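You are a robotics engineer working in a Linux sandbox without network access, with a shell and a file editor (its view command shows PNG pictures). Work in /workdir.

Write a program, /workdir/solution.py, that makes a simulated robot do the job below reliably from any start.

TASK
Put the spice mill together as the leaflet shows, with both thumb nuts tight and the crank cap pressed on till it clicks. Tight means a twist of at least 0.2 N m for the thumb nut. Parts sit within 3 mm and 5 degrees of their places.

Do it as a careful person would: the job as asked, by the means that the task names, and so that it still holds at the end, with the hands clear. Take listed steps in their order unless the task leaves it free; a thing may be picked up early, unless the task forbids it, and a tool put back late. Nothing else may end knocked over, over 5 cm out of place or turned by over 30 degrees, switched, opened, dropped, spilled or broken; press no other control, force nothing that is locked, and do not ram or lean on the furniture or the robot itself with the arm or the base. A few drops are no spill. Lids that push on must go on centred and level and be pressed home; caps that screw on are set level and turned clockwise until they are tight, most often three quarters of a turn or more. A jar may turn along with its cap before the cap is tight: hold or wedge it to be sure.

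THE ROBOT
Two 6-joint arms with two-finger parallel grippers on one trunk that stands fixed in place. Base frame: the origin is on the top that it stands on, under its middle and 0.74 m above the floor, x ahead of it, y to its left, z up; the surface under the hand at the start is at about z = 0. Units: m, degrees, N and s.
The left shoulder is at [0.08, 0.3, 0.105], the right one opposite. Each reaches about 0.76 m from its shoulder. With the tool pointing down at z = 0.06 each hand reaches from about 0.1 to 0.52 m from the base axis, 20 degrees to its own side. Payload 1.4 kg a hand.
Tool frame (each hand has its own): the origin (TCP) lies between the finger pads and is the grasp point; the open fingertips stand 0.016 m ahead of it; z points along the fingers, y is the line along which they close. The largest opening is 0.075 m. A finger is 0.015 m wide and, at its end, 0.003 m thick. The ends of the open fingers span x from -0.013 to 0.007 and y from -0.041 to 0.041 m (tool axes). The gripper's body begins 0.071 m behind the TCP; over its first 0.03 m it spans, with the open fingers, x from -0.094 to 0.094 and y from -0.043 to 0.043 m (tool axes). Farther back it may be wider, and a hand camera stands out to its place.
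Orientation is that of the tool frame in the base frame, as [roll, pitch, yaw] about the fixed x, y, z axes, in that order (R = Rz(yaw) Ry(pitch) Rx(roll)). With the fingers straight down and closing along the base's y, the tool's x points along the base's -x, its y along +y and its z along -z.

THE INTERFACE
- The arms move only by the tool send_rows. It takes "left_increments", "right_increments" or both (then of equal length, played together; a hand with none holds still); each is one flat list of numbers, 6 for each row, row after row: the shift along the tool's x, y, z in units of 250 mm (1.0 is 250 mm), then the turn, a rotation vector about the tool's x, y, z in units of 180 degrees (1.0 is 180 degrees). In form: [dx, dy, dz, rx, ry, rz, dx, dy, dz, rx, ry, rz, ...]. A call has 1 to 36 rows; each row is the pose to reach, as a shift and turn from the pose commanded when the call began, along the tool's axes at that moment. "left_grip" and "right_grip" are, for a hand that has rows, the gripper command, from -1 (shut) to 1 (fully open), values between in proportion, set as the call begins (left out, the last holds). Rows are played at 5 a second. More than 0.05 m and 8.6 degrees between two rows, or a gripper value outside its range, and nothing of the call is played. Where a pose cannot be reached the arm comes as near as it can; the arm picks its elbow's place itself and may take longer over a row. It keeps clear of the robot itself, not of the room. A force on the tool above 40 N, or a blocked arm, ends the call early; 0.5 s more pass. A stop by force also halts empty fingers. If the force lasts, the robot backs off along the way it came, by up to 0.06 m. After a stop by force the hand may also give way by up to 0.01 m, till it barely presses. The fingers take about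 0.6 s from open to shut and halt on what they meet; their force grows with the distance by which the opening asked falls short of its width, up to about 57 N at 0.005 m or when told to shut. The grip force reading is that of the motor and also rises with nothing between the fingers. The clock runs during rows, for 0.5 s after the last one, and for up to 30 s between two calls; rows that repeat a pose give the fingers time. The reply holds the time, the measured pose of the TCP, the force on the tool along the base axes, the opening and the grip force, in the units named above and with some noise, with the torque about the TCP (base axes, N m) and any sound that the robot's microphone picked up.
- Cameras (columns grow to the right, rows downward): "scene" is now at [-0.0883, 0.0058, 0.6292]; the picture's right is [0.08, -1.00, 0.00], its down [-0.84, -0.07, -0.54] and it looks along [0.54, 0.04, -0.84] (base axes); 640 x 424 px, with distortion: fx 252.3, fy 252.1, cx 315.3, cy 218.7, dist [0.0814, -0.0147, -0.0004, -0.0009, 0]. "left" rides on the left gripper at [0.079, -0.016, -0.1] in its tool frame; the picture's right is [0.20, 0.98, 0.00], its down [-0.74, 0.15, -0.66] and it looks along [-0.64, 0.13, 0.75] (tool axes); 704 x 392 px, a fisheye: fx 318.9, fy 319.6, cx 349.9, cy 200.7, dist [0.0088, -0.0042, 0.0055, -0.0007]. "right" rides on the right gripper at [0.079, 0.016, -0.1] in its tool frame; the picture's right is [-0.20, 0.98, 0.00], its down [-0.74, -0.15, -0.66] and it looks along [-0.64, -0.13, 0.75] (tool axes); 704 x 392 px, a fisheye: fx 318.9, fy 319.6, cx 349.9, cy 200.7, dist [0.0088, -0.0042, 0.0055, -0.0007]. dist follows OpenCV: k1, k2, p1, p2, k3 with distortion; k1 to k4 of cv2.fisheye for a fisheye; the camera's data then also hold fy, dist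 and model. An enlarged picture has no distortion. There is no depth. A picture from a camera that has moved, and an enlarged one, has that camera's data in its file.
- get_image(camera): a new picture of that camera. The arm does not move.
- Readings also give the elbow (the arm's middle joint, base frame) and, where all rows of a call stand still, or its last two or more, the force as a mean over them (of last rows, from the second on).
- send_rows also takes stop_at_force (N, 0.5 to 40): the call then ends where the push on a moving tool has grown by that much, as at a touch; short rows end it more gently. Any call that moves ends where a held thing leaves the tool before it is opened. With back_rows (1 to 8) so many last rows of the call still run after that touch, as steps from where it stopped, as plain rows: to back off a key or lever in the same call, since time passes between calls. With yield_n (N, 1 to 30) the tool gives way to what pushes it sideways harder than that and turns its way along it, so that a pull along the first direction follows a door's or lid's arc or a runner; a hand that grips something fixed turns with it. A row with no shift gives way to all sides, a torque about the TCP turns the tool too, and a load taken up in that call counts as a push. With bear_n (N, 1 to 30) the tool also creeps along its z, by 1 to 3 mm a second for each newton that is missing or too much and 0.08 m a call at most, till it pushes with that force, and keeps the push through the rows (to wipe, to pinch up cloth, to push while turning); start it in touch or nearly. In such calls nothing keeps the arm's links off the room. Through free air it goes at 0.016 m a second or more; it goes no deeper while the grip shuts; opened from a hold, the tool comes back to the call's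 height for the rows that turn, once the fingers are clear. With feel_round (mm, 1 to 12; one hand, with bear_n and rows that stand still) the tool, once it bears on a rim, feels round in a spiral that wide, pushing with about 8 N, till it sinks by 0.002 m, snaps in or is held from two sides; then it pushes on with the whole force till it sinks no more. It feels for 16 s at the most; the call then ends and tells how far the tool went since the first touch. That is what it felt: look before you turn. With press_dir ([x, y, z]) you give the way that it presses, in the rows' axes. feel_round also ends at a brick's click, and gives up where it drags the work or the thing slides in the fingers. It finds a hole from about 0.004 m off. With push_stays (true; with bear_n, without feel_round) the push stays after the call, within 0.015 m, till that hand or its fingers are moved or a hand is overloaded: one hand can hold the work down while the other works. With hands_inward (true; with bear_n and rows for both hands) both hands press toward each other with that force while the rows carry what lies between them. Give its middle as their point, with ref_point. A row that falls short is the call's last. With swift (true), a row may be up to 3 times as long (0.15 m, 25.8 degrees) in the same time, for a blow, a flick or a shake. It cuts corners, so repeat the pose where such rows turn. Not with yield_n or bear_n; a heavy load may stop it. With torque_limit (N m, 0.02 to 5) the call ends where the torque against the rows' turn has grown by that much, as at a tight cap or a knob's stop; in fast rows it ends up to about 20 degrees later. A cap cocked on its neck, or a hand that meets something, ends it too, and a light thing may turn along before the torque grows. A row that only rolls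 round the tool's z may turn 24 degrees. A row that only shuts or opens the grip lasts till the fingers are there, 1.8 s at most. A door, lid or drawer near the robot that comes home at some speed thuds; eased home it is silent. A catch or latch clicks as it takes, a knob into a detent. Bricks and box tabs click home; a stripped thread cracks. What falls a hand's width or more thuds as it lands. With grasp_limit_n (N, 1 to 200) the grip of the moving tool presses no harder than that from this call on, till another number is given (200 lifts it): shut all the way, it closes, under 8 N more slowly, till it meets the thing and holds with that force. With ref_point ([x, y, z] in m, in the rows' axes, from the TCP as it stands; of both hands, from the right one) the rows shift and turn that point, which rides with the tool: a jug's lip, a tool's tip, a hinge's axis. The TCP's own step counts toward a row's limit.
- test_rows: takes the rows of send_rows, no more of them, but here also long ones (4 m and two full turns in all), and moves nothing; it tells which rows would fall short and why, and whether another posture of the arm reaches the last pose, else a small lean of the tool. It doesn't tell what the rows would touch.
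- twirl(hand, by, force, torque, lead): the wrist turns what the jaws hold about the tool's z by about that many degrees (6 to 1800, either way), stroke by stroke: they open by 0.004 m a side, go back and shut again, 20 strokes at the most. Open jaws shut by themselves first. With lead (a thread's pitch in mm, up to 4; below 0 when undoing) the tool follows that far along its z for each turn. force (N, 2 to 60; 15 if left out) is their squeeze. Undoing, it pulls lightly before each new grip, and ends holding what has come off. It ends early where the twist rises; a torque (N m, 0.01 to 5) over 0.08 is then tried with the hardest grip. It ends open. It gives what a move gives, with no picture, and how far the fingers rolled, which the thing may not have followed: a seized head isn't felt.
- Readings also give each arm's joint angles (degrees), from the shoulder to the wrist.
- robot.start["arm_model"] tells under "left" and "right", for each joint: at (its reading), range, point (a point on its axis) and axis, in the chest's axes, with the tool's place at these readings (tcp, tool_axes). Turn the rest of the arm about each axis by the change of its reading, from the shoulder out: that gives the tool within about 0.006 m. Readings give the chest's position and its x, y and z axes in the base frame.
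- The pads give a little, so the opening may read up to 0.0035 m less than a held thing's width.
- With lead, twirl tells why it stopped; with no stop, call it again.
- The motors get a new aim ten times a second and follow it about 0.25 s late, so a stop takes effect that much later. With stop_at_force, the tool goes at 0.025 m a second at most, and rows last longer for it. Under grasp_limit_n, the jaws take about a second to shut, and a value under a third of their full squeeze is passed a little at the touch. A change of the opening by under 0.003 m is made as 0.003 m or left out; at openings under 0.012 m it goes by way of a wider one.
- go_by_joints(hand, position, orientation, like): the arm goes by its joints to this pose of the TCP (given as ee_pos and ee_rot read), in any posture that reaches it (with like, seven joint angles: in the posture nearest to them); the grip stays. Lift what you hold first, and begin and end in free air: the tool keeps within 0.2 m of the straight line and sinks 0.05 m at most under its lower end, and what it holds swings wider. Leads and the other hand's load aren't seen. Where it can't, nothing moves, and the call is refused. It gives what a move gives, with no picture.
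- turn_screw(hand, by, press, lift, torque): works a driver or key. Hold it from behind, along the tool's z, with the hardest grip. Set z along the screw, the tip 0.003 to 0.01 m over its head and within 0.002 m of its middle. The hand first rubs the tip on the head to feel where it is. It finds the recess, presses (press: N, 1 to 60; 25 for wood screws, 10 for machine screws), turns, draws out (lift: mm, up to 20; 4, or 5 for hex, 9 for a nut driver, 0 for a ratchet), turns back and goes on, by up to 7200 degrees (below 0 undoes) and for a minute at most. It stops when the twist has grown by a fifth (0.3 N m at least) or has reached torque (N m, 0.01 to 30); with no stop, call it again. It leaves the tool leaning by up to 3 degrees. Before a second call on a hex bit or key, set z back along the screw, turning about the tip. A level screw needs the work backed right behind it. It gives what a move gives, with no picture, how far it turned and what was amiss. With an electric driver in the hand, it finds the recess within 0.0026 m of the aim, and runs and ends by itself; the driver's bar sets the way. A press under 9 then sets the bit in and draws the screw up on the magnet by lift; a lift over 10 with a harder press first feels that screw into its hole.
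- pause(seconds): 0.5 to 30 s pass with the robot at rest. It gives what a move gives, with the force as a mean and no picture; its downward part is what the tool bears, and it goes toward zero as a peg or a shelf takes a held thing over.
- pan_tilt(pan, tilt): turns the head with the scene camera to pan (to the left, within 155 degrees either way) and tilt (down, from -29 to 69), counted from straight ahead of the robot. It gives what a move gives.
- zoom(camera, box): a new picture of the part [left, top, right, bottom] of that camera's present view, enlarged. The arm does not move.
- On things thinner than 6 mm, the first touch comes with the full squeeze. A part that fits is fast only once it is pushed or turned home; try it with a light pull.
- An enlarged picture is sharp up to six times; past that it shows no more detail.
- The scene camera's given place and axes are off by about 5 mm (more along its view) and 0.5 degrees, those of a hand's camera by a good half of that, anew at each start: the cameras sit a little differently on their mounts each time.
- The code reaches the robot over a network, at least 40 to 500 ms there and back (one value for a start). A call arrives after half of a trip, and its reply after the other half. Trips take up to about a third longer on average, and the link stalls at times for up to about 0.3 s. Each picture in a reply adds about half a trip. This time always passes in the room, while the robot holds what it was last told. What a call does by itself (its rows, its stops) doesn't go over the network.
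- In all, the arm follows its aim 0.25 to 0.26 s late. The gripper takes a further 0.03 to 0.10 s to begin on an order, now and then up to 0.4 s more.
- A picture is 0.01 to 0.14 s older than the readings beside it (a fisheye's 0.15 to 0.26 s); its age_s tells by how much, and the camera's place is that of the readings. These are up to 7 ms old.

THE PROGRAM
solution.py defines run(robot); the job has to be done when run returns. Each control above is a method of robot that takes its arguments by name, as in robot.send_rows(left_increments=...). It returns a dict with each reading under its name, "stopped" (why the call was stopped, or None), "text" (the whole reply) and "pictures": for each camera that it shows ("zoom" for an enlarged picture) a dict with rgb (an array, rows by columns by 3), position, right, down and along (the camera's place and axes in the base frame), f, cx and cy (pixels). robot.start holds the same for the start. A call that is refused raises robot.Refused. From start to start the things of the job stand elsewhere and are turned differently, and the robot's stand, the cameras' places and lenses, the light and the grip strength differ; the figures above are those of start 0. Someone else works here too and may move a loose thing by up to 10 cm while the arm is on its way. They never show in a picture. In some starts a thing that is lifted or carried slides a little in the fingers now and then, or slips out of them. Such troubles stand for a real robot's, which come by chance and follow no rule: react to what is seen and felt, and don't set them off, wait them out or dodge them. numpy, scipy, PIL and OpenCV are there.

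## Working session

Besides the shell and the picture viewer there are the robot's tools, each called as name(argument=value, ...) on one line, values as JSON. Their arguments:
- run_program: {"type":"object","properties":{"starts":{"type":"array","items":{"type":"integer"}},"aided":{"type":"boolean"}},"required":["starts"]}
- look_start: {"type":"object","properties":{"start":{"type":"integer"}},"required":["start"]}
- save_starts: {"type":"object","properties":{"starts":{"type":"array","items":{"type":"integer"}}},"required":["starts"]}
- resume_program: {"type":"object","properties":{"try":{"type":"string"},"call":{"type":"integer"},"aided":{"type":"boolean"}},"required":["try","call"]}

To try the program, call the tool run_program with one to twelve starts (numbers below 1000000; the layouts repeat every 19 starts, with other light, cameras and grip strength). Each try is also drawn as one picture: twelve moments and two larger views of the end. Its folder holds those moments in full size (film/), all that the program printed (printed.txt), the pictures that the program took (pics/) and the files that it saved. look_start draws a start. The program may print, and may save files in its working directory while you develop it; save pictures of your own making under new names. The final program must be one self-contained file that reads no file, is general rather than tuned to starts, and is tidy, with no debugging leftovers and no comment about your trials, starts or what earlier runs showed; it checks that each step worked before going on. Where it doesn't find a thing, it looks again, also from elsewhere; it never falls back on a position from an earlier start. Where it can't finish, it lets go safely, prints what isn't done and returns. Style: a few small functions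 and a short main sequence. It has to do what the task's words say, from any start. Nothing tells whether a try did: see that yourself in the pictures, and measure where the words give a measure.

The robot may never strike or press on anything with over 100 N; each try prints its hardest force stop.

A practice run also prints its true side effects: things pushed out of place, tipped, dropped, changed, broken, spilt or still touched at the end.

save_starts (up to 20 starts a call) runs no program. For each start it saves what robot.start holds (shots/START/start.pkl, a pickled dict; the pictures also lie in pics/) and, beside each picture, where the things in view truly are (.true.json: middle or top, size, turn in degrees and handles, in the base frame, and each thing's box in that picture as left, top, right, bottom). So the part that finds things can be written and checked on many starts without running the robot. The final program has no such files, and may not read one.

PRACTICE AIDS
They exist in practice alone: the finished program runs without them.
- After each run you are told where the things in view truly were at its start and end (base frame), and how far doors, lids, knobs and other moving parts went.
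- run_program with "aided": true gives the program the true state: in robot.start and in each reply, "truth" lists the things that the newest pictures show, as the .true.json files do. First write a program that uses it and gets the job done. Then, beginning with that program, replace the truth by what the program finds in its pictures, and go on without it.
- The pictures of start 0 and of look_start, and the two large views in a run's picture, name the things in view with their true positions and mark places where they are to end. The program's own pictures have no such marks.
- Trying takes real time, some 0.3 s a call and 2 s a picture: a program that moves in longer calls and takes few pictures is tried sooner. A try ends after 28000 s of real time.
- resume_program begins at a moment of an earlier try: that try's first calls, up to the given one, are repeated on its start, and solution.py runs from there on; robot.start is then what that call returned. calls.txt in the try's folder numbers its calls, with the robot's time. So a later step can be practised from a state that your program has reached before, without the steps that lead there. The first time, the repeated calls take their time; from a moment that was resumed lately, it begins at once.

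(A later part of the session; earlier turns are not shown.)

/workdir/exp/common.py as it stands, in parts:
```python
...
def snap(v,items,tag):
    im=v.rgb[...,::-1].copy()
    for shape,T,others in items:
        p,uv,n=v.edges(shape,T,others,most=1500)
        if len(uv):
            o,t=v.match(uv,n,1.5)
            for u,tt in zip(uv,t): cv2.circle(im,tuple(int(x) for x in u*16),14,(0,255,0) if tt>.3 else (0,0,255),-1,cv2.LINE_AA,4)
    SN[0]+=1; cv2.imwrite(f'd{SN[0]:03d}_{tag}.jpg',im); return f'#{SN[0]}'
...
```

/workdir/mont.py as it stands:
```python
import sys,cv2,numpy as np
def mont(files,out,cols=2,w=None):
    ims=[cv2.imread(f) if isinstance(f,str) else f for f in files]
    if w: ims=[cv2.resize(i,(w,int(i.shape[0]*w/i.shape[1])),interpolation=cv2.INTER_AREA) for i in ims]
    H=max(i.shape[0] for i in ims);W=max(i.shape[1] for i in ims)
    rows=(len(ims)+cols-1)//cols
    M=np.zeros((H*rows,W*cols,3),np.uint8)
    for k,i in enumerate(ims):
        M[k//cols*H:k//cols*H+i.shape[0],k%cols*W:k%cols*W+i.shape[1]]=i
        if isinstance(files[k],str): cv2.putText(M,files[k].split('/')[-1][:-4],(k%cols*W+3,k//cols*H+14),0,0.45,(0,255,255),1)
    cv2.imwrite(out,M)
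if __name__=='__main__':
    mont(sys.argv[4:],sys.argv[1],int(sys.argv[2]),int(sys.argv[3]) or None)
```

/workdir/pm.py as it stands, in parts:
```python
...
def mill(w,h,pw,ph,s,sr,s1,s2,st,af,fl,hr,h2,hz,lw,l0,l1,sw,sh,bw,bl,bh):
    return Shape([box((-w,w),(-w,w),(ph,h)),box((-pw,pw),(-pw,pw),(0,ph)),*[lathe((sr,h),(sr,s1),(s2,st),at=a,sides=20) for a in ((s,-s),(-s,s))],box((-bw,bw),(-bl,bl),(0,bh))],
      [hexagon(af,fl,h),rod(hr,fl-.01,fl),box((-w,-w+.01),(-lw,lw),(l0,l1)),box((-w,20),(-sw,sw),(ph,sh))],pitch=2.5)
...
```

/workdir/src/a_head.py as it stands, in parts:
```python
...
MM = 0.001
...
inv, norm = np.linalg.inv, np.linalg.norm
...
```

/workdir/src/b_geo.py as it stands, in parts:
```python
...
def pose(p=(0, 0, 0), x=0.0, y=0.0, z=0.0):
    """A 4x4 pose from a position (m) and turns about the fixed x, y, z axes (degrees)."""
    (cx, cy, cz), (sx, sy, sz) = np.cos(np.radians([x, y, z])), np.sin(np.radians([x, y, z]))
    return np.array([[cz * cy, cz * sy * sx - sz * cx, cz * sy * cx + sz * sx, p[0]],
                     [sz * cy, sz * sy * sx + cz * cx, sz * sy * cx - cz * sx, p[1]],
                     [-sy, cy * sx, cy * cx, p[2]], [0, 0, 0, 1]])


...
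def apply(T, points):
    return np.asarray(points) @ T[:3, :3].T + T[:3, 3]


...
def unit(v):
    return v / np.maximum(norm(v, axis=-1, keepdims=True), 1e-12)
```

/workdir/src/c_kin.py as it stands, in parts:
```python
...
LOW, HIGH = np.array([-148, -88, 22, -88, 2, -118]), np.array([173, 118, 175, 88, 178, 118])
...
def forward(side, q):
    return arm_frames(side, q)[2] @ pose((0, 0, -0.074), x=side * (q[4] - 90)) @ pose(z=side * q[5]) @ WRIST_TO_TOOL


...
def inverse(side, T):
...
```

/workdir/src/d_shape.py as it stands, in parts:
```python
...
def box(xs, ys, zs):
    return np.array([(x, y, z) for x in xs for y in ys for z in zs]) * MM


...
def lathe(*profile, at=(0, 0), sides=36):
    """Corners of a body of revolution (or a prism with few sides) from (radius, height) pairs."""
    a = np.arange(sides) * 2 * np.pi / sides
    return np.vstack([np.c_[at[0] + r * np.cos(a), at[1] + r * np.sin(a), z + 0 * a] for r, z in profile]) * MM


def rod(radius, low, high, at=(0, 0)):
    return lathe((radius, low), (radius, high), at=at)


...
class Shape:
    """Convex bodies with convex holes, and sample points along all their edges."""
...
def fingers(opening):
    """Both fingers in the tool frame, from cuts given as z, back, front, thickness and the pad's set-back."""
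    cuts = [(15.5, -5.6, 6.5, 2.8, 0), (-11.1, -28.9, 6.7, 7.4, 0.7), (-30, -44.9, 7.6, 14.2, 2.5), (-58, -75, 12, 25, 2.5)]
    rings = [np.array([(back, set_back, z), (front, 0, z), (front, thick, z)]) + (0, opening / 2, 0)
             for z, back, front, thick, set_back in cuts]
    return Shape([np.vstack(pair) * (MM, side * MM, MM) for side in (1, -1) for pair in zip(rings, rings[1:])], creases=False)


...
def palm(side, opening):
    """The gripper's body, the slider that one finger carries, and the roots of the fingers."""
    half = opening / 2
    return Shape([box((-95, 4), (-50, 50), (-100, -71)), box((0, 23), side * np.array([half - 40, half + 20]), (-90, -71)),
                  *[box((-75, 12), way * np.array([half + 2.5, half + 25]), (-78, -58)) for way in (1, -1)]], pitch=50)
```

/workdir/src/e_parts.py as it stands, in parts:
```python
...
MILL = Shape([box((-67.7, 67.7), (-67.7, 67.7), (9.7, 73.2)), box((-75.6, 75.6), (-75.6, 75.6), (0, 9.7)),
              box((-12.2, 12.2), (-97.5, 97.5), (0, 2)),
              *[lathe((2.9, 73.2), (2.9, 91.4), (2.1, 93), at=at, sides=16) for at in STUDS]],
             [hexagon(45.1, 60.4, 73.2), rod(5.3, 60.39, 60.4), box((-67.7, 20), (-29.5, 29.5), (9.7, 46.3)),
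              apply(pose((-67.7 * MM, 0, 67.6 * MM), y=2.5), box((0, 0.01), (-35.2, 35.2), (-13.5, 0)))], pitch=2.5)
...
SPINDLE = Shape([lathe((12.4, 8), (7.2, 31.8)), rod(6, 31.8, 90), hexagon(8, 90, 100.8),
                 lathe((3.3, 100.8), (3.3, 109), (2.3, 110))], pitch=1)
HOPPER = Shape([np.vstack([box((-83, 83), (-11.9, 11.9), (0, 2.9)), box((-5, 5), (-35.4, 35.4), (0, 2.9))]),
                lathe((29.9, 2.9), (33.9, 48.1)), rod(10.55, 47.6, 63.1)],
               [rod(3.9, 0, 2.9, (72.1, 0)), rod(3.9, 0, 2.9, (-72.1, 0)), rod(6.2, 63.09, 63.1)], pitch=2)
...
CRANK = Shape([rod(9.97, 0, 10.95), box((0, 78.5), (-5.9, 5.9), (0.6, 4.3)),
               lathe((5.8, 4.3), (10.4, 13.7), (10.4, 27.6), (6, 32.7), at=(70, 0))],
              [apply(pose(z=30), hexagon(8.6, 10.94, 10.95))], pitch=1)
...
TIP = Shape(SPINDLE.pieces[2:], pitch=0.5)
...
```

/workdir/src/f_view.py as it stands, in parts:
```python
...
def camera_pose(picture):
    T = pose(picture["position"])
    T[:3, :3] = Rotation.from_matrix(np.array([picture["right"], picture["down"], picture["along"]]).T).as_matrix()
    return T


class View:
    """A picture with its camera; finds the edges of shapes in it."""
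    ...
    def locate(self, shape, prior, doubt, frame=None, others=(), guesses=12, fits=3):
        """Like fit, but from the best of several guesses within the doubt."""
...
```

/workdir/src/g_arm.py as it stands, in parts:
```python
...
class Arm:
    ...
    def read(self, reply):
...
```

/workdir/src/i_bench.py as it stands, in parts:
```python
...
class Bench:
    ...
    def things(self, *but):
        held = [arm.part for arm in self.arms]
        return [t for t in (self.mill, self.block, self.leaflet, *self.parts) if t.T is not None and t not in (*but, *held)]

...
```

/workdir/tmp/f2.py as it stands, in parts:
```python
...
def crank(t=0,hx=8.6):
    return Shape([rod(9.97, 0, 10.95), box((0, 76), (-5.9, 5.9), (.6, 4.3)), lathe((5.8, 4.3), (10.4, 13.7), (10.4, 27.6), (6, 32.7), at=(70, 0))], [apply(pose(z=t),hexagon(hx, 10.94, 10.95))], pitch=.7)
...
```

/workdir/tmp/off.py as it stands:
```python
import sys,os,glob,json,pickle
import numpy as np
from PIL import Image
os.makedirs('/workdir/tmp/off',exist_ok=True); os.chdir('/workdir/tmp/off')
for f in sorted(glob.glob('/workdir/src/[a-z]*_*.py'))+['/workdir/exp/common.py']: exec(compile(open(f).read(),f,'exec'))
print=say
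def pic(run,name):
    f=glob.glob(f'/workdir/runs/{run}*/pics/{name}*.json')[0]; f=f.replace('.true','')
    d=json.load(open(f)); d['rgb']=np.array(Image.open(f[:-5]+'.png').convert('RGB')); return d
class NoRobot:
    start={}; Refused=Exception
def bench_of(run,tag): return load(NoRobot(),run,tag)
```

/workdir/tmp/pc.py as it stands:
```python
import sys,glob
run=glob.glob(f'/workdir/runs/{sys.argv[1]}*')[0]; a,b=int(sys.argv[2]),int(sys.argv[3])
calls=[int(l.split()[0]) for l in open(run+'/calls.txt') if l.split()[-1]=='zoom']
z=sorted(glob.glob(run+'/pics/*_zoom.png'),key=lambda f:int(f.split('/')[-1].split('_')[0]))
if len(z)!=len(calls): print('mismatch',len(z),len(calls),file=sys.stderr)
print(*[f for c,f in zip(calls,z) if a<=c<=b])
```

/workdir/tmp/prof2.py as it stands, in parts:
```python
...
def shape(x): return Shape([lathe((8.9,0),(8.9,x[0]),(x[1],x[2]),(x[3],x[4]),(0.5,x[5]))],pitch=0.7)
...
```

```bash
cd /workdir && cp -r src old/src_050 && cat runs/050_start18/pics/982_zoom.json | head -c 700; echo; cat > tmp/t1.py <<'EOF'
exec(open('/workdir/tmp/off.py').read())
def placed(shape, T, pieces): return [apply(T, shape.pieces[k]) for k in pieces]
H=pose((0,0,73.2*MM),z=-45); S=pose((0,0,52*MM))
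def build(pitch):
    import inspect
    holes=[rod(5.3, 60.39, 60.4), box((-67.7, 20), (-29.5, 29.5), (9.7, 46.3)), apply(pose((-67.7 * MM, 0, 67.6 * MM), y=2.5), box((0, 0.01), (-35.2, 35.2), (-13.5, 0)))]
    return Shape(MILL.pieces[:3]+placed(HOPPER,H,(1,2))+placed(SPINDLE,S,(1,3)),holes[1:],pitch=pitch)
TOWER=build(1.5)
run=sys.argv[1]; tag=sys.argv[2]
b=bench_of(run,tag)
path=glob.glob(f'/workdir/runs/{run}*')[0]
calls=[int(l.split()[0]) for l in open(path+'/calls.txt') if l.split()[-1]=='zoom']
z=sorted(glob.glob(path+'/pics/*_zoom.png'),key=lambda f:int(f.split('/')[-1].split('_')[0]))
n0=b.robot.n; n1=bench_of(run,str(int(tag)+1)).robot.n
out=[]
for c,f in zip(calls,z):
    if not n0<c<=n1: continue
    d=pic(run,f.split('/')[-1][:-4])
    if d['f']>900 or d['position'][2]>0.5: continue
    arm=[a for a in b.arms if a.name==d.get('of',d.get('camera'))] 
    best=None
    for a in b.arms:
        r=camera_pose(d)@inv(a.given_mount); q=inverse(a.side,r); e=norm(forward(a.side,q)-r)+max(0,(q-HIGH).max(),(LOW-q).max())
        tip=apply(b.mill.T,(0,0,.165)); e+=norm(r[:2,3]-tip[:2])*10
        if best is None or e<best[0]: best=e,a,r
    _,a,a.reading=best; a.offset=a.usual_offset; a.slack=np.zeros(6); a.opening=17
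    v=View(d,a.T@a.mount,[(fingers(17),a.T),(palm(a.side,17),a.T)])
    res=[]
    for shape,but in((MILL,()),(TOWER,(b.hopper,b.spindle))):
        others=[(t.shape,t.T) for t in b.things(b.mill,b.leaflet,*but) if t.fitted]
        T,share=v.locate(shape,b.mill.T,(2,2,2,.6,.6,.6),a.T,others)
        tip0=T@S
        Tt,st=v.locate(Shape(SPINDLE.pieces[3:],pitch=.5) if 0 else TIP,tip0,(1.5,1.5,1.5,0,0,0),others=[(CRANK,T@b.crank.seat)] if tag=='6' else [],guesses=1)
        p0,p1=apply(tip0,(0,0,.108)),apply(Tt,(0,0,.108)); ray=unit(p0-v.eye); e=p1-p0; e-=ray*(e@ray)
        res.append((share,(p0-apply(b.mill.T@S,(0,0,.108)))/MM,norm(e)/MM,st))
        if shape is TOWER and len(out)<2: out.append(snap(v,[(TOWER,T,others)],'t'))
    print(c,a.name,*[f'| {s:.2f} {p} res {e:.2f} ({st:.2f})' for s,p,e,st in res])
EOF
python3 tmp/t1.py 050_start18 6; python3 tmp/t1.py 050_start12 6 | head -14
```

```text
{"position": [0.2619, 0.0767, 0.2515], "right": [0.7295, 0.6739, -0.1167], "down": [0.4065, -0.29, 0.8665], "along": [0.55, -0.6796, -0.4855], "f": 526.8, "cx": 302.6, "cy": 445.8, "age_s": 0.228}
717 left | 0.90 [-4.09  2.85 -0.15] res 1.05 (0.96) | 0.83 [-4.97  2.32 -0.2 ] res 0.06 (0.94)
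720 left | 0.91 [-1.73  0.44  0.5 ] res 1.32 (0.97) | 0.83 [-2.87 -0.19  0.41] res 0.04 (0.94)
728 left | 0.90 [0.14 1.72 0.74] res 2.72 (0.75) | 0.80 [-1.36  1.45  1.13] res 2.23 (0.73)
732 left | 0.92 [0.67 2.2  0.41] res 1.75 (0.72) | 0.81 [-0.42  1.71  0.28] res 0.87 (0.69)
734 left | 0.88 [0.2  1.97 0.67] res 2.84 (0.79) | 0.81 [-1.09  1.36  0.45] res 2.07 (0.79)
746 left | 0.90 [0.88 2.14 0.87] res 1.88 (0.86) | 0.81 [-0.39  1.58  0.75] res 0.99 (0.84)
751 left | 0.92 [0.74 1.86 0.63] res 3.10 (0.77) | 0.81 [-0.38  1.37  0.54] res 0.92 (0.71)
754 left | 0.92 [0.41 1.96 0.68] res 2.76 (0.67) | 0.81 [-0.73  1.49  0.61] res 0.86 (0.73)
761 left | 0.92 [0.43 1.96 0.51] res 6.70 (0.73) | 0.82 [-0.62  1.49  0.46] res 1.61 (0.75)
775 left | 0.92 [0.01 1.42 0.81] res 6.58 (0.74) | 0.81 [-1.06  0.98  0.71] res 4.28 (0.77)
782 left | 0.88 [0.55 1.88 0.62] res 1.72 (0.76) | 0.80 [-0.68  1.4   0.51] res 0.86 (0.74)
788 left | 0.89 [0.63 1.89 0.79] res 6.53 (0.64) | 0.81 [-0.62  1.41  0.71] res 2.29 (0.76)
790 left | 0.88 [-0.92  0.88  0.55] res 6.66 (0.74) | 0.80 [-1.88  0.36  0.5 ] res 2.19 (0.73)
806 left | 0.88 [0.59 2.18 1.2 ] res 1.61 (0.73) | 0.81 [-0.58  1.72  1.14] res 2.37 (0.75)
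813 left | 0.88 [0.48 1.94 0.62] res 6.79 (0.76) | 0.79 [-0.68  1.47  0.61] res 3.40 (0.80)
816 left | 0.88 [0.2  2.02 0.7 ] res 6.75 (0.71) | 0.81 [-0.64  1.56  0.63] res 3.09 (0.78)
823 left | 0.88 [0.2  1.87 0.68] res 3.27 (0.77) | 0.81 [-0.72  1.41  0.66] res 2.98 (0.77)
830 left | 0.88 [0.1  2.15 1.13] res 6.44 (0.63) | 0.83 [-0.85  1.76  1.22] res 4.36 (0.79)
837 left | 0.86 [0.19 1.89 0.59] res 6.66 (0.76) | 0.82 [-0.96  1.51  0.83] res 3.94 (0.84)
844 left | 0.89 [0.58 1.98 0.83] res 5.54 (0.59) | 0.78 [-0.64  1.33  0.57] res 3.39 (0.81)
851 left | 0.88 [0.52 2.05 0.65] res 6.57 (0.62) | 0.80 [-0.74  1.74  0.94] res 2.81 (0.75)
867 left | 0.88 [0.44 1.84 1.09] res 6.52 (0.64) | 0.82 [-0.72  1.53  1.32] res 2.37 (0.77)
874 left | 0.89 [-0.63  1.46  0.77] res 6.86 (0.79) | 0.81 [-1.45  0.94  0.6 ] res 4.01 (0.84)
881 left | 0.88 [-0.01  1.76  0.76] res 6.66 (0.72) | 0.82 [-0.78  1.32  0.71] res 4.08 (0.83)
885 left | 0.89 [-0.32  1.95  0.64] res 6.43 (0.68) | 0.81 [-1.14  1.42  0.46] res 3.96 (0.79)
893 left | 0.85 [-0.26  2.16  1.17] res 5.62 (0.62) | 0.82 [-0.66  1.77  1.23] res 5.70 (0.62)
899 left | 0.89 [0.54 2.08 0.55] res 1.46 (0.87) | 0.82 [-0.57  1.61  0.54] res 0.74 (0.86)
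906 left | 0.87 [0.46 2.   0.66] res 1.79 (0.87) | 0.83 [-0.76  1.6   0.73] res 1.19 (0.87)
909 left | 0.88 [0.22 1.86 0.65] res 1.63 (0.87) | 0.83 [-0.92  1.47  0.71] res 1.03 (0.86)
918 left | 0.88 [-0.51  1.23  1.18] res 6.36 (0.64) | 0.82 [-1.78  0.94  1.45] res 2.89 (0.84)
925 left | 0.89 [0.29 2.09 1.03] res 1.37 (0.93) | 0.83 [-0.94  1.6   0.9 ] res 0.08 (0.93)
932 left | 0.91 [0.23 1.79 0.45] res 6.14 (0.58) | 0.81 [-0.93  1.29  0.27] res 2.34 (0.79)
934 left | 0.90 [-0.09  1.45  0.71] res 6.45 (0.65) | 0.81 [-1.33  1.09  0.89] res 0.92 (0.64)
948 left | 0.89 [-0.    2.02  1.16] res 3.19 (0.80) | 0.82 [-1.05  1.61  1.12] res 2.77 (0.79)
952 left | 0.91 [-0.25  1.45  1.01] res 6.78 (0.81) | 0.80 [-1.46  0.9   0.85] res 4.87 (0.82)
984 right | 0.94 [ 0.59 -2.09  1.75] res 1.57 (0.92) | 0.78 [ 0.23 -2.77  2.17] res 1.15 (0.92)
985 right | 0.89 [ 1.05 -4.02  0.64] res 0.32 (0.92) | 0.73 [ 0.14 -3.03  0.82] res 1.05 (0.93)
987 right | 0.92 [ 0.63 -2.27  0.23] res 1.50 (0.94) | 0.79 [ 0.25 -2.86  0.71] res 1.19 (0.94)
995 right | 0.83 [-0.23 -0.37  0.74] res 7.80 (0.50) | 0.73 [-0.86 -0.84  0.67] res 7.37 (0.53)
997 right | 0.83 [-0.99 -0.41  1.11] res 6.71 (0.40) | 0.74 [-1.59 -0.95  1.03] res 7.78 (0.55)
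999 right | 0.82 [-0.36 -0.61  1.34] res 6.12 (0.31) | 0.73 [-0.95 -1.07  1.27] res 7.76 (0.56)
1013 right | 0.84 [ 0.12 -2.05  0.92] res 4.95 (0.39) | 0.74 [-1.24 -1.17  0.71] res 5.05 (0.49)
798 right | 0.86 [-0.8  -2.86 -0.19] res 2.28 (0.80) | 0.70 [1.02 0.43 0.67] res 0.83 (0.93)
799 right | 0.94 [1.07 0.41 0.17] res 0.58 (0.92) | 0.74 [-0.03  0.55  0.78] res 1.03 (0.90)
801 right | 0.94 [-0.26 -2.65 -1.54] res 2.90 (0.79) | 0.72 [0.63 0.75 0.18] res 0.83 (0.88)
804 right | 0.89 [ 1.64 -0.46  1.22] res 3.74 (0.74) | 0.73 [ 0.95 -0.12  1.67] res 4.02 (0.79)
811 right | 0.84 [ 1.25 -0.48  0.77] res 0.84 (0.90) | 0.76 [ 0.81 -0.19  1.  ] res 1.19 (0.88)
818 right | 0.86 [ 1.   -0.68  0.71] res 0.87 (0.94) | 0.76 [ 1.04 -0.47  0.94] res 1.17 (0.94)
833 right | 0.79 [ 1.79 -2.41  0.53] res 1.83 (0.92) | 0.75 [ 0.78 -0.11  1.77] res 1.00 (0.95)
839 right | 0.89 [ 0.86 -0.34  0.48] res 0.94 (0.79) | 0.77 [ 0.49 -0.03  0.76] res 1.30 (0.79)
846 right | 0.86 [ 1.54 -0.14  0.76] res 2.04 (0.78) | 0.74 [0.7  0.14 1.19] res 2.32 (0.78)
853 right | 0.75 [ 2.24 -1.64 -0.32] res 2.18 (0.78) | 0.75 [0.2  0.42 1.2 ] res 1.78 (0.81)
866 right | 0.76 [ 2.76 -2.24  0.1 ] res 2.48 (0.92) | 0.76 [0.55 0.18 1.7 ] res 1.13 (0.95)
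873 right | 0.78 [ 2.05 -1.24 -0.03] res 1.94 (0.93) | 0.75 [0.17 0.73 1.24] res 1.15 (0.94)
876 right | 0.82 [1.   0.43 1.15] res 0.97 (0.90) | 0.75 [0.22 0.97 1.38] res 1.23 (0.90)
883 right | 0.78 [ 2.08 -1.51 -0.17] res 1.83 (0.93) | 0.76 [0.27 0.4  1.09] res 1.17 (0.93)
```

```bash
cd /workdir && grep -n -B12 -A8 "NOTE 261\|STOP 261" runs/050_start11/log.txt | cut -c1-260 | head -50; tail -22 runs/050_start18/log.txt | cut -c1-140 | head -14; grep -B3 -A3 "STOP 632" runs/050_start18/log.txt | cut -c1-160
```

```text
199-  check block shown 1.00 share 0.85
200-  check thumb nut shown 1.00 share 0.76
201-  check thumb nut shown 1.00 share 0.69
202-  check crank shown 0.71 share 0.84
203-  check crank cap shown 0.99 share 0.89
204-plan thumb nut -8.9 right0 0 0
205-relay -5.7 left thumb nut 0 48 [0.13 0.  ] -15
206-  spot thumb nut 0.79 [ 0.48 -1.14  4.5  -0.76  0.71 -0.79] #76
207-   far [ 2.09  2.24 -2.39 -0.12  0.53 -0.59]
208-  spot thumb nut 0.82 [-3.14 -0.64  0.44 -0.2  -0.   -0.01] #77
209-   near [-2.35  2.21 -5.33  0.76  0.19  0.35]
210-   at [-0.87  1.79 -5.9   0.75  0.19  0.3 ] [-1.5  5.5  0.3]
211:   NOTE 261 send_rows left hand out of reach, approached as far as the arm can: row 2 (row 2: the arm would meet the robot's body; short by 0.006 m and 2.0 degrees) {'left hand out of reach, approached as far as the arm can': "row 2 (row 2: the arm would m
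212-Mishap: the left arm was stopped (left hand out of reach, approached as far as the arm can).
213-route margin -12.792070388793945
214-  check block shown 1.00 share 0.85
215-  check thumb nut shown 1.00 share 0.76
216-  check thumb nut shown 1.00 share 0.68
217-  check crank shown 0.71 share 0.83
218-  check crank cap shown 0.99 share 0.90
219-plan thumb nut -11.3 right0 0 0
TRUTH burr spindle [-11.53   1.95 107.  ] -151.0 0 [0.052, 0.162]
TRUTH mill crank [-12.53 -35.05 157.  ] -91.0 2 [0.139, 0.176]
TRUTH crank cap [-11.53   0.95 162.  ] -81.0 0 [0.153, 0.172]
CHECKPOINT 7 1015 t 1486.2
reach 6.9 1 24 150
  sight 0.74 [-2.06 -1.35 -0.58 -0.12  0.42 -0.64] #173
  spot crank 0.47 [-1.29 -1.92 -1.32  3.    1.05 -0.13] #174
Mishap: the crank is not to be seen.
reach 6.1 0 32 30
  sight 0.99 [ 0.83  0.01 -0.95  0.3   0.27 -0.27] #175
  spot crank 0.92 [-0.31  0.67 -0.83  1.73  0.62  0.26] #176
  pointing -1.2726625486766783
TRUTH mill crank [-12.53 -35.05 157.  ] -91.0 2 [0.139, 0.176]
The mill is put together.
    ribs 0.89 [-0.58 -0.68  2.61] 24.6    ribs 0.89 [-0.15 -1.04  2.91] 24.6 turned 7.3 0.99
    ribs 0.88 [-0.8  -1.13  2.22] 25.0    ribs 0.87 [-0.28 -0.89  2.56] 24.7 turned -6.0 0.99
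    ribs 0.88 [-0.92 -1.25  1.78] 24.6    ribs 0.88 [-0.63 -1.17  2.13] 24.8 turned -2.4 0.99
   STOP 632 stopped in row 13 (left hand): the held thing left the tool; the commanded pose is now the measured one
Mishap: the left arm was stopped (stopped in row 13 (left hand): the held thing left the tool; the commanded pose is now the measured one).
  check block shown 1.00 share 0.91
  check crank shown 1.00 share 0.85
```

```bash
cd /workdir && sed -n 219,232p runs/050_start11/log.txt | cut -c1-160; grep -A14 "^CHECKPOINT wake" runs/050_start11/log.txt | head -0; sed -n '/calib/,/CHECKPOINT wake/p' runs/050_start11/log.txt | cut -c1-120; rm -f tmp/a.png; python3 mont.py tmp/a.png 3 600 $(ls runs/050_start11/pics/*_scene.png | sed -n 3p) runs/050_start11/d076_spot.jpg runs/050_start18/d174_spot.jpg
```

```text
plan thumb nut -11.3 right0 0 0
relay -6.0 left thumb nut 0 48 [0.13 0.  ] 0
  spot thumb nut 0.76 [ 4.13  1.36 -0.37 -0.09  0.26  0.79] #78
   far [ 4.31  0.86  1.79 -0.4  -0.1   0.76]
  spot thumb nut 0.72 [-2.88 -0.1   0.95  0.   -0.28 -0.04] #79
   near [-3.27  3.1  -3.48  0.72 -0.03  0.18]
   at [-1.07  2.07 -4.92  0.86  0.3   0.16] [-0.2  5.3  0.7]
  hold thumb nut 25.2 50.1N 0.85 [-0.5  -0.28 -0.43 -0.35 -0.18  0.42] [ 2.31 -0.17 14.59] #80
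  hold thumb nut 25.2 50.4N 0.78 [-0.2   0.04  0.37 -0.14 -0.16  0.08] [ 2.07 -0.08 14.96] #81
plan thumb nut 9.4 right0 0 75
  spot thumb nut 0.80 [-2.77 -2.52  3.86  0.24  0.46 -0.21] #82
   far [-0.06  3.49  4.21  0.65  0.45 -0.2 ]
  spot thumb nut 0.84 [ 0.48  1.54 -0.26  0.34 -0.12 -0.02] #83
   near [ 1.16  2.35 -0.4   0.14  0.08 -0.19]
calib [  1.24   0.12   0.13   1.32   2.08  -0.41  -0.55   0.44   0.29   2.99   0.53  -1.51 -10.76  -5.85  -0.71] rms 0.7
   mill [315.67 -23.51   0.  ] -1 
   block [315.29 161.57  -0.  ] 15 [-7.71 -4.43 -0.    0.   -0.   89.16]
   leaflet [432.67 293.2   -1.41] -3 [-19.57  -2.5   -1.41   0.68  -0.19   0.55]
   drawer [269.26 353.57  -0.  ] -71 [-7.11 -3.38 -0.    0.    0.   -0.56]
   ring burr [379.94 370.14  -0.  ] 29 [-6.06 -5.86 -0.   -0.    0.   -0.51]
   spindle [315.29 161.57   8.  ] 15 [-7.71 -4.43 -0.    0.    0.   -0.84]
   hopper [ 328.65 -267.07    0.  ] 93 [-11.35  -4.07   0.     0.     0.   179.55]
   thumb nut [ 134.11 -228.33   -0.  ] 0 [-10.89  -1.33  -0.     0.     0.   127.79]
   thumb nut [163.44   1.85  -0.  ] -1 [ -8.56  -2.15  -0.    -0.     0.   140.32]
   crank [ 458.25 -145.51   -0.  ] 115 [-10.31  -5.6   -0.    -0.    -0.    -0.7 ]
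   crank cap [ 261.57 -165.17   -0.  ] 2 [-10.43  -3.17  -0.     0.    -0.   -37.25]
CHECKPOINT wake 47 t 71.9
```

View /workdir/tmp/a.png

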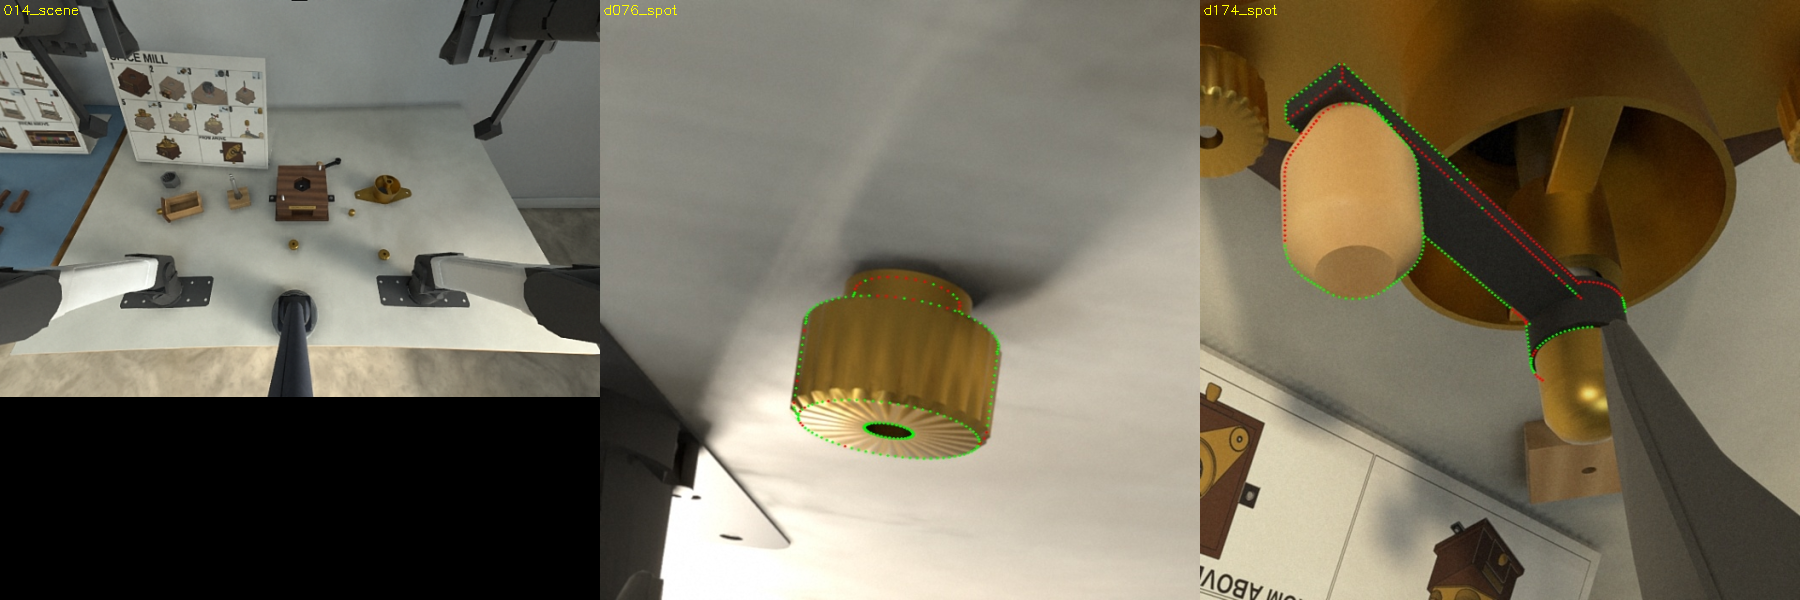

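```bash
cd /workdir && python3 tmp/pc.py 050_start9 486 520; python3 tmp/pc.py 050_start11 255 260; cat > tmp/t2.py <<'EOF'
exec(open('/workdir/tmp/off.py').read())
def views(run,a,b):
    path=glob.glob(f'/workdir/runs/{run}*')[0]
    calls=[int(l.split()[0]) for l in open(path+'/calls.txt') if l.split()[-1]=='zoom']
    z=sorted(glob.glob(path+'/pics/*_zoom.png'),key=lambda f:int(f.split('/')[-1].split('_')[0]))
    return [(c,pic(run,f.split('/')[-1][:-4])) for c,f in zip(calls,z) if a<=c<=b]
if __name__=='__main__':
  for run,a,b in(('050_start9',486,505),('050_start11',255,260)):
    for c,d in views(run,a,b): print(run,c,d['f'],d['position'],d['along'],d['rgb'].shape)
EOF
python3 tmp/t2.py; grep -h -A12 '"thumb nut"' shots/9/pics/*scene.true.json | head -30 | tr -d '\n ' | cut -c1-400
```

```text
/workdir/runs/050_start9/pics/541_zoom.png /workdir/runs/050_start9/pics/543_zoom.png /workdir/runs/050_start9/pics/545_zoom.png /workdir/runs/050_start9/pics/550_zoom.png /workdir/runs/050_start9/pics/552_zoom.png /workdir/runs/050_start9/pics/553_zoom.png /workdir/runs/050_start9/pics/555_zoom.png /workdir/runs/050_start9/pics/559_zoom.png /workdir/runs/050_start9/pics/562_zoom.png

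050_start9 494 1017.6 [-0.0893, 0.0002, 0.6279] [0.5295, 0.0009, -0.8483] (422, 640, 3)
050_start9 496 1660.4 [0.214, 0.0549, 0.1513] [0.7341, 0.0171, -0.6788] (704, 704, 3)
050_start9 498 1813.3 [0.2158, 0.0547, 0.1293] [0.75, 0.0043, -0.6615] (704, 704, 3)
050_start9 503 1847.3 [0.2195, 0.0564, 0.1315] [0.756, 0.005, -0.6546] (704, 704, 3)
050_start9 505 1858.2 [0.2027, 0.1699, 0.2148] [0.5325, 0.5422, -0.65] (704, 704, 3)
{"time_s":0.0,"things":[{"name":"milldrawer","centre":[0.146,0.148,0.02],"size":[0.065,0.114,0.039],"yaw":152.0,"tilt":0,"foot_top_z":[0.0,0.039],"box":[276,224,321,270]},{"name":"ringburr","centre":[0.25,0.506,0.013],"size":[0.044,0.051,0.026],"yaw":-67.0,"tilt":0,"foot_top_z":[0.0,0.026],"box":[179,175,190,192]},{"name":"burrspindle","centre":[0.354,0.456,0.063],"size":[0.025,0.025,0.11],"yaw":-
```

```bash
cd /workdir && grep -n "zoom" runs/050_start11/calls.txt | sed -n '60,80p' | tr '\n' ' '; cat > tmp/t3.py <<'EOF'
__name__='x'; exec(open('/workdir/tmp/t2.py').read())
V=[(views('050_start9',496,496)[0][1],(0.33,0.04),1),(views('050_start9',498,498)[0][1],(0.33,0.04),1),(views('050_start9',503,503)[0][1],(0.33,0.04),1)]
V+=[(d,None,0) for c,d in views('050_start11',245,260) if d['position'][2]<.3][:2]
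V+=[(d,None,0) for c,d in views('050_start9',476,484) if d['position'][2]<.3][:1]
def nut(rc,hc,hs): return Shape([lathe((rc+.3,hc),(12.75, hs), (12.75, 16.3), (12, 17.6)), rod(rc, 0, hc)], [rod(3.25, 17.59, 17.6),rod(3.25,0,.01)], pitch=1, rough=0.25)
fs=[]
st=[]
for d,_,flip in V:
    v=View(d,camera_pose(d)); 
    hsv=cv2.cvtColor(v.rgb,cv2.COLOR_RGB2HSV); m=hsv[...,1]>120; ys,xs=np.nonzero(m); u=np.array([xs.mean(),ys.mean()])
    ray=v.T[:3,:3]@unit(np.r_[(u-[d['cx'],d['cy']])/d['f'],1]); dist=d['f']*.0255/(np.percentile(xs,99.5)-np.percentile(xs,.5))
    p=v.eye+ray*dist; T=pose(p,y=180*flip)@pose((0,0,-.009))
    st.append((v,T))
for prm in [(7,4.8,4.9),(8,4,5.5),(8,4,6.5),(8,5,6.5),(8.3,4,6),(8,3,6),(8.5,4.5,6.5),(7.7,4.5,6.5)]:
    N=nut(*prm); res=[]
    for v,T in st:
        T1,s=v.locate(N,T,(6,6,6,3,3,0),pose(T[:3,3]),guesses=30); T1,s=v.locate(N,T1,(2,2,2,3,3,0),pose(T[:3,3])); res.append(s)
        if prm==(8,4,6.5): snap(v,[(N,T1,[])],'n')
    print(prm,np.array(res))
EOF
rm -f tmp/off/d*; python3 tmp/t3.py; rm -f tmp/a.png; python3 mont.py tmp/a.png 3 620 tmp/off/d*_n.jpg
```

```text
203:203 355.8 s zoom 207:207 364.0 s zoom 209:209 366.8 s zoom 213:213 373.5 s zoom 215:215 378.0 s zoom 216:216 378.9 s zoom 222:222 388.9 s zoom 224:224 391.2 s zoom 226:226 393.5 s zoom 232:232 402.0 s zoom 233:233 402.9 s zoom 236:236 406.6 s zoom 245:245 423.4 s zoom 246:246 424.6 s zoom 247:247 425.4 s zoom 251:251 442.9 s zoom 253:253 445.8 s zoom 267:267 479.6 s zoom 269:269 482.6 s zoom 280:280 498.9 s zoom 282:282 503.4 s zoom (7, 4.8, 4.9) [0.67 0.65 0.65 0.5  0.73 0.82]
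(8, 4, 5.5) [0.77 0.79 0.73 0.5  0.73 0.84]
(8, 4, 6.5) [0.79 0.8  0.74 0.49 0.73 0.79]
(8, 5, 6.5) [0.74 0.78 0.71 0.49 0.73 0.79]
(8.3, 4, 6) [0.81 0.84 0.79 0.5  0.73 0.82]
(8, 3, 6) [0.76 0.77 0.74 0.5  0.73 0.82]
(8.5, 4.5, 6.5) [0.72 0.76 0.74 0.49 0.73 0.78]
(7.7, 4.5, 6.5) [0.69 0.74 0.68 0.49 0.73 0.79]
```

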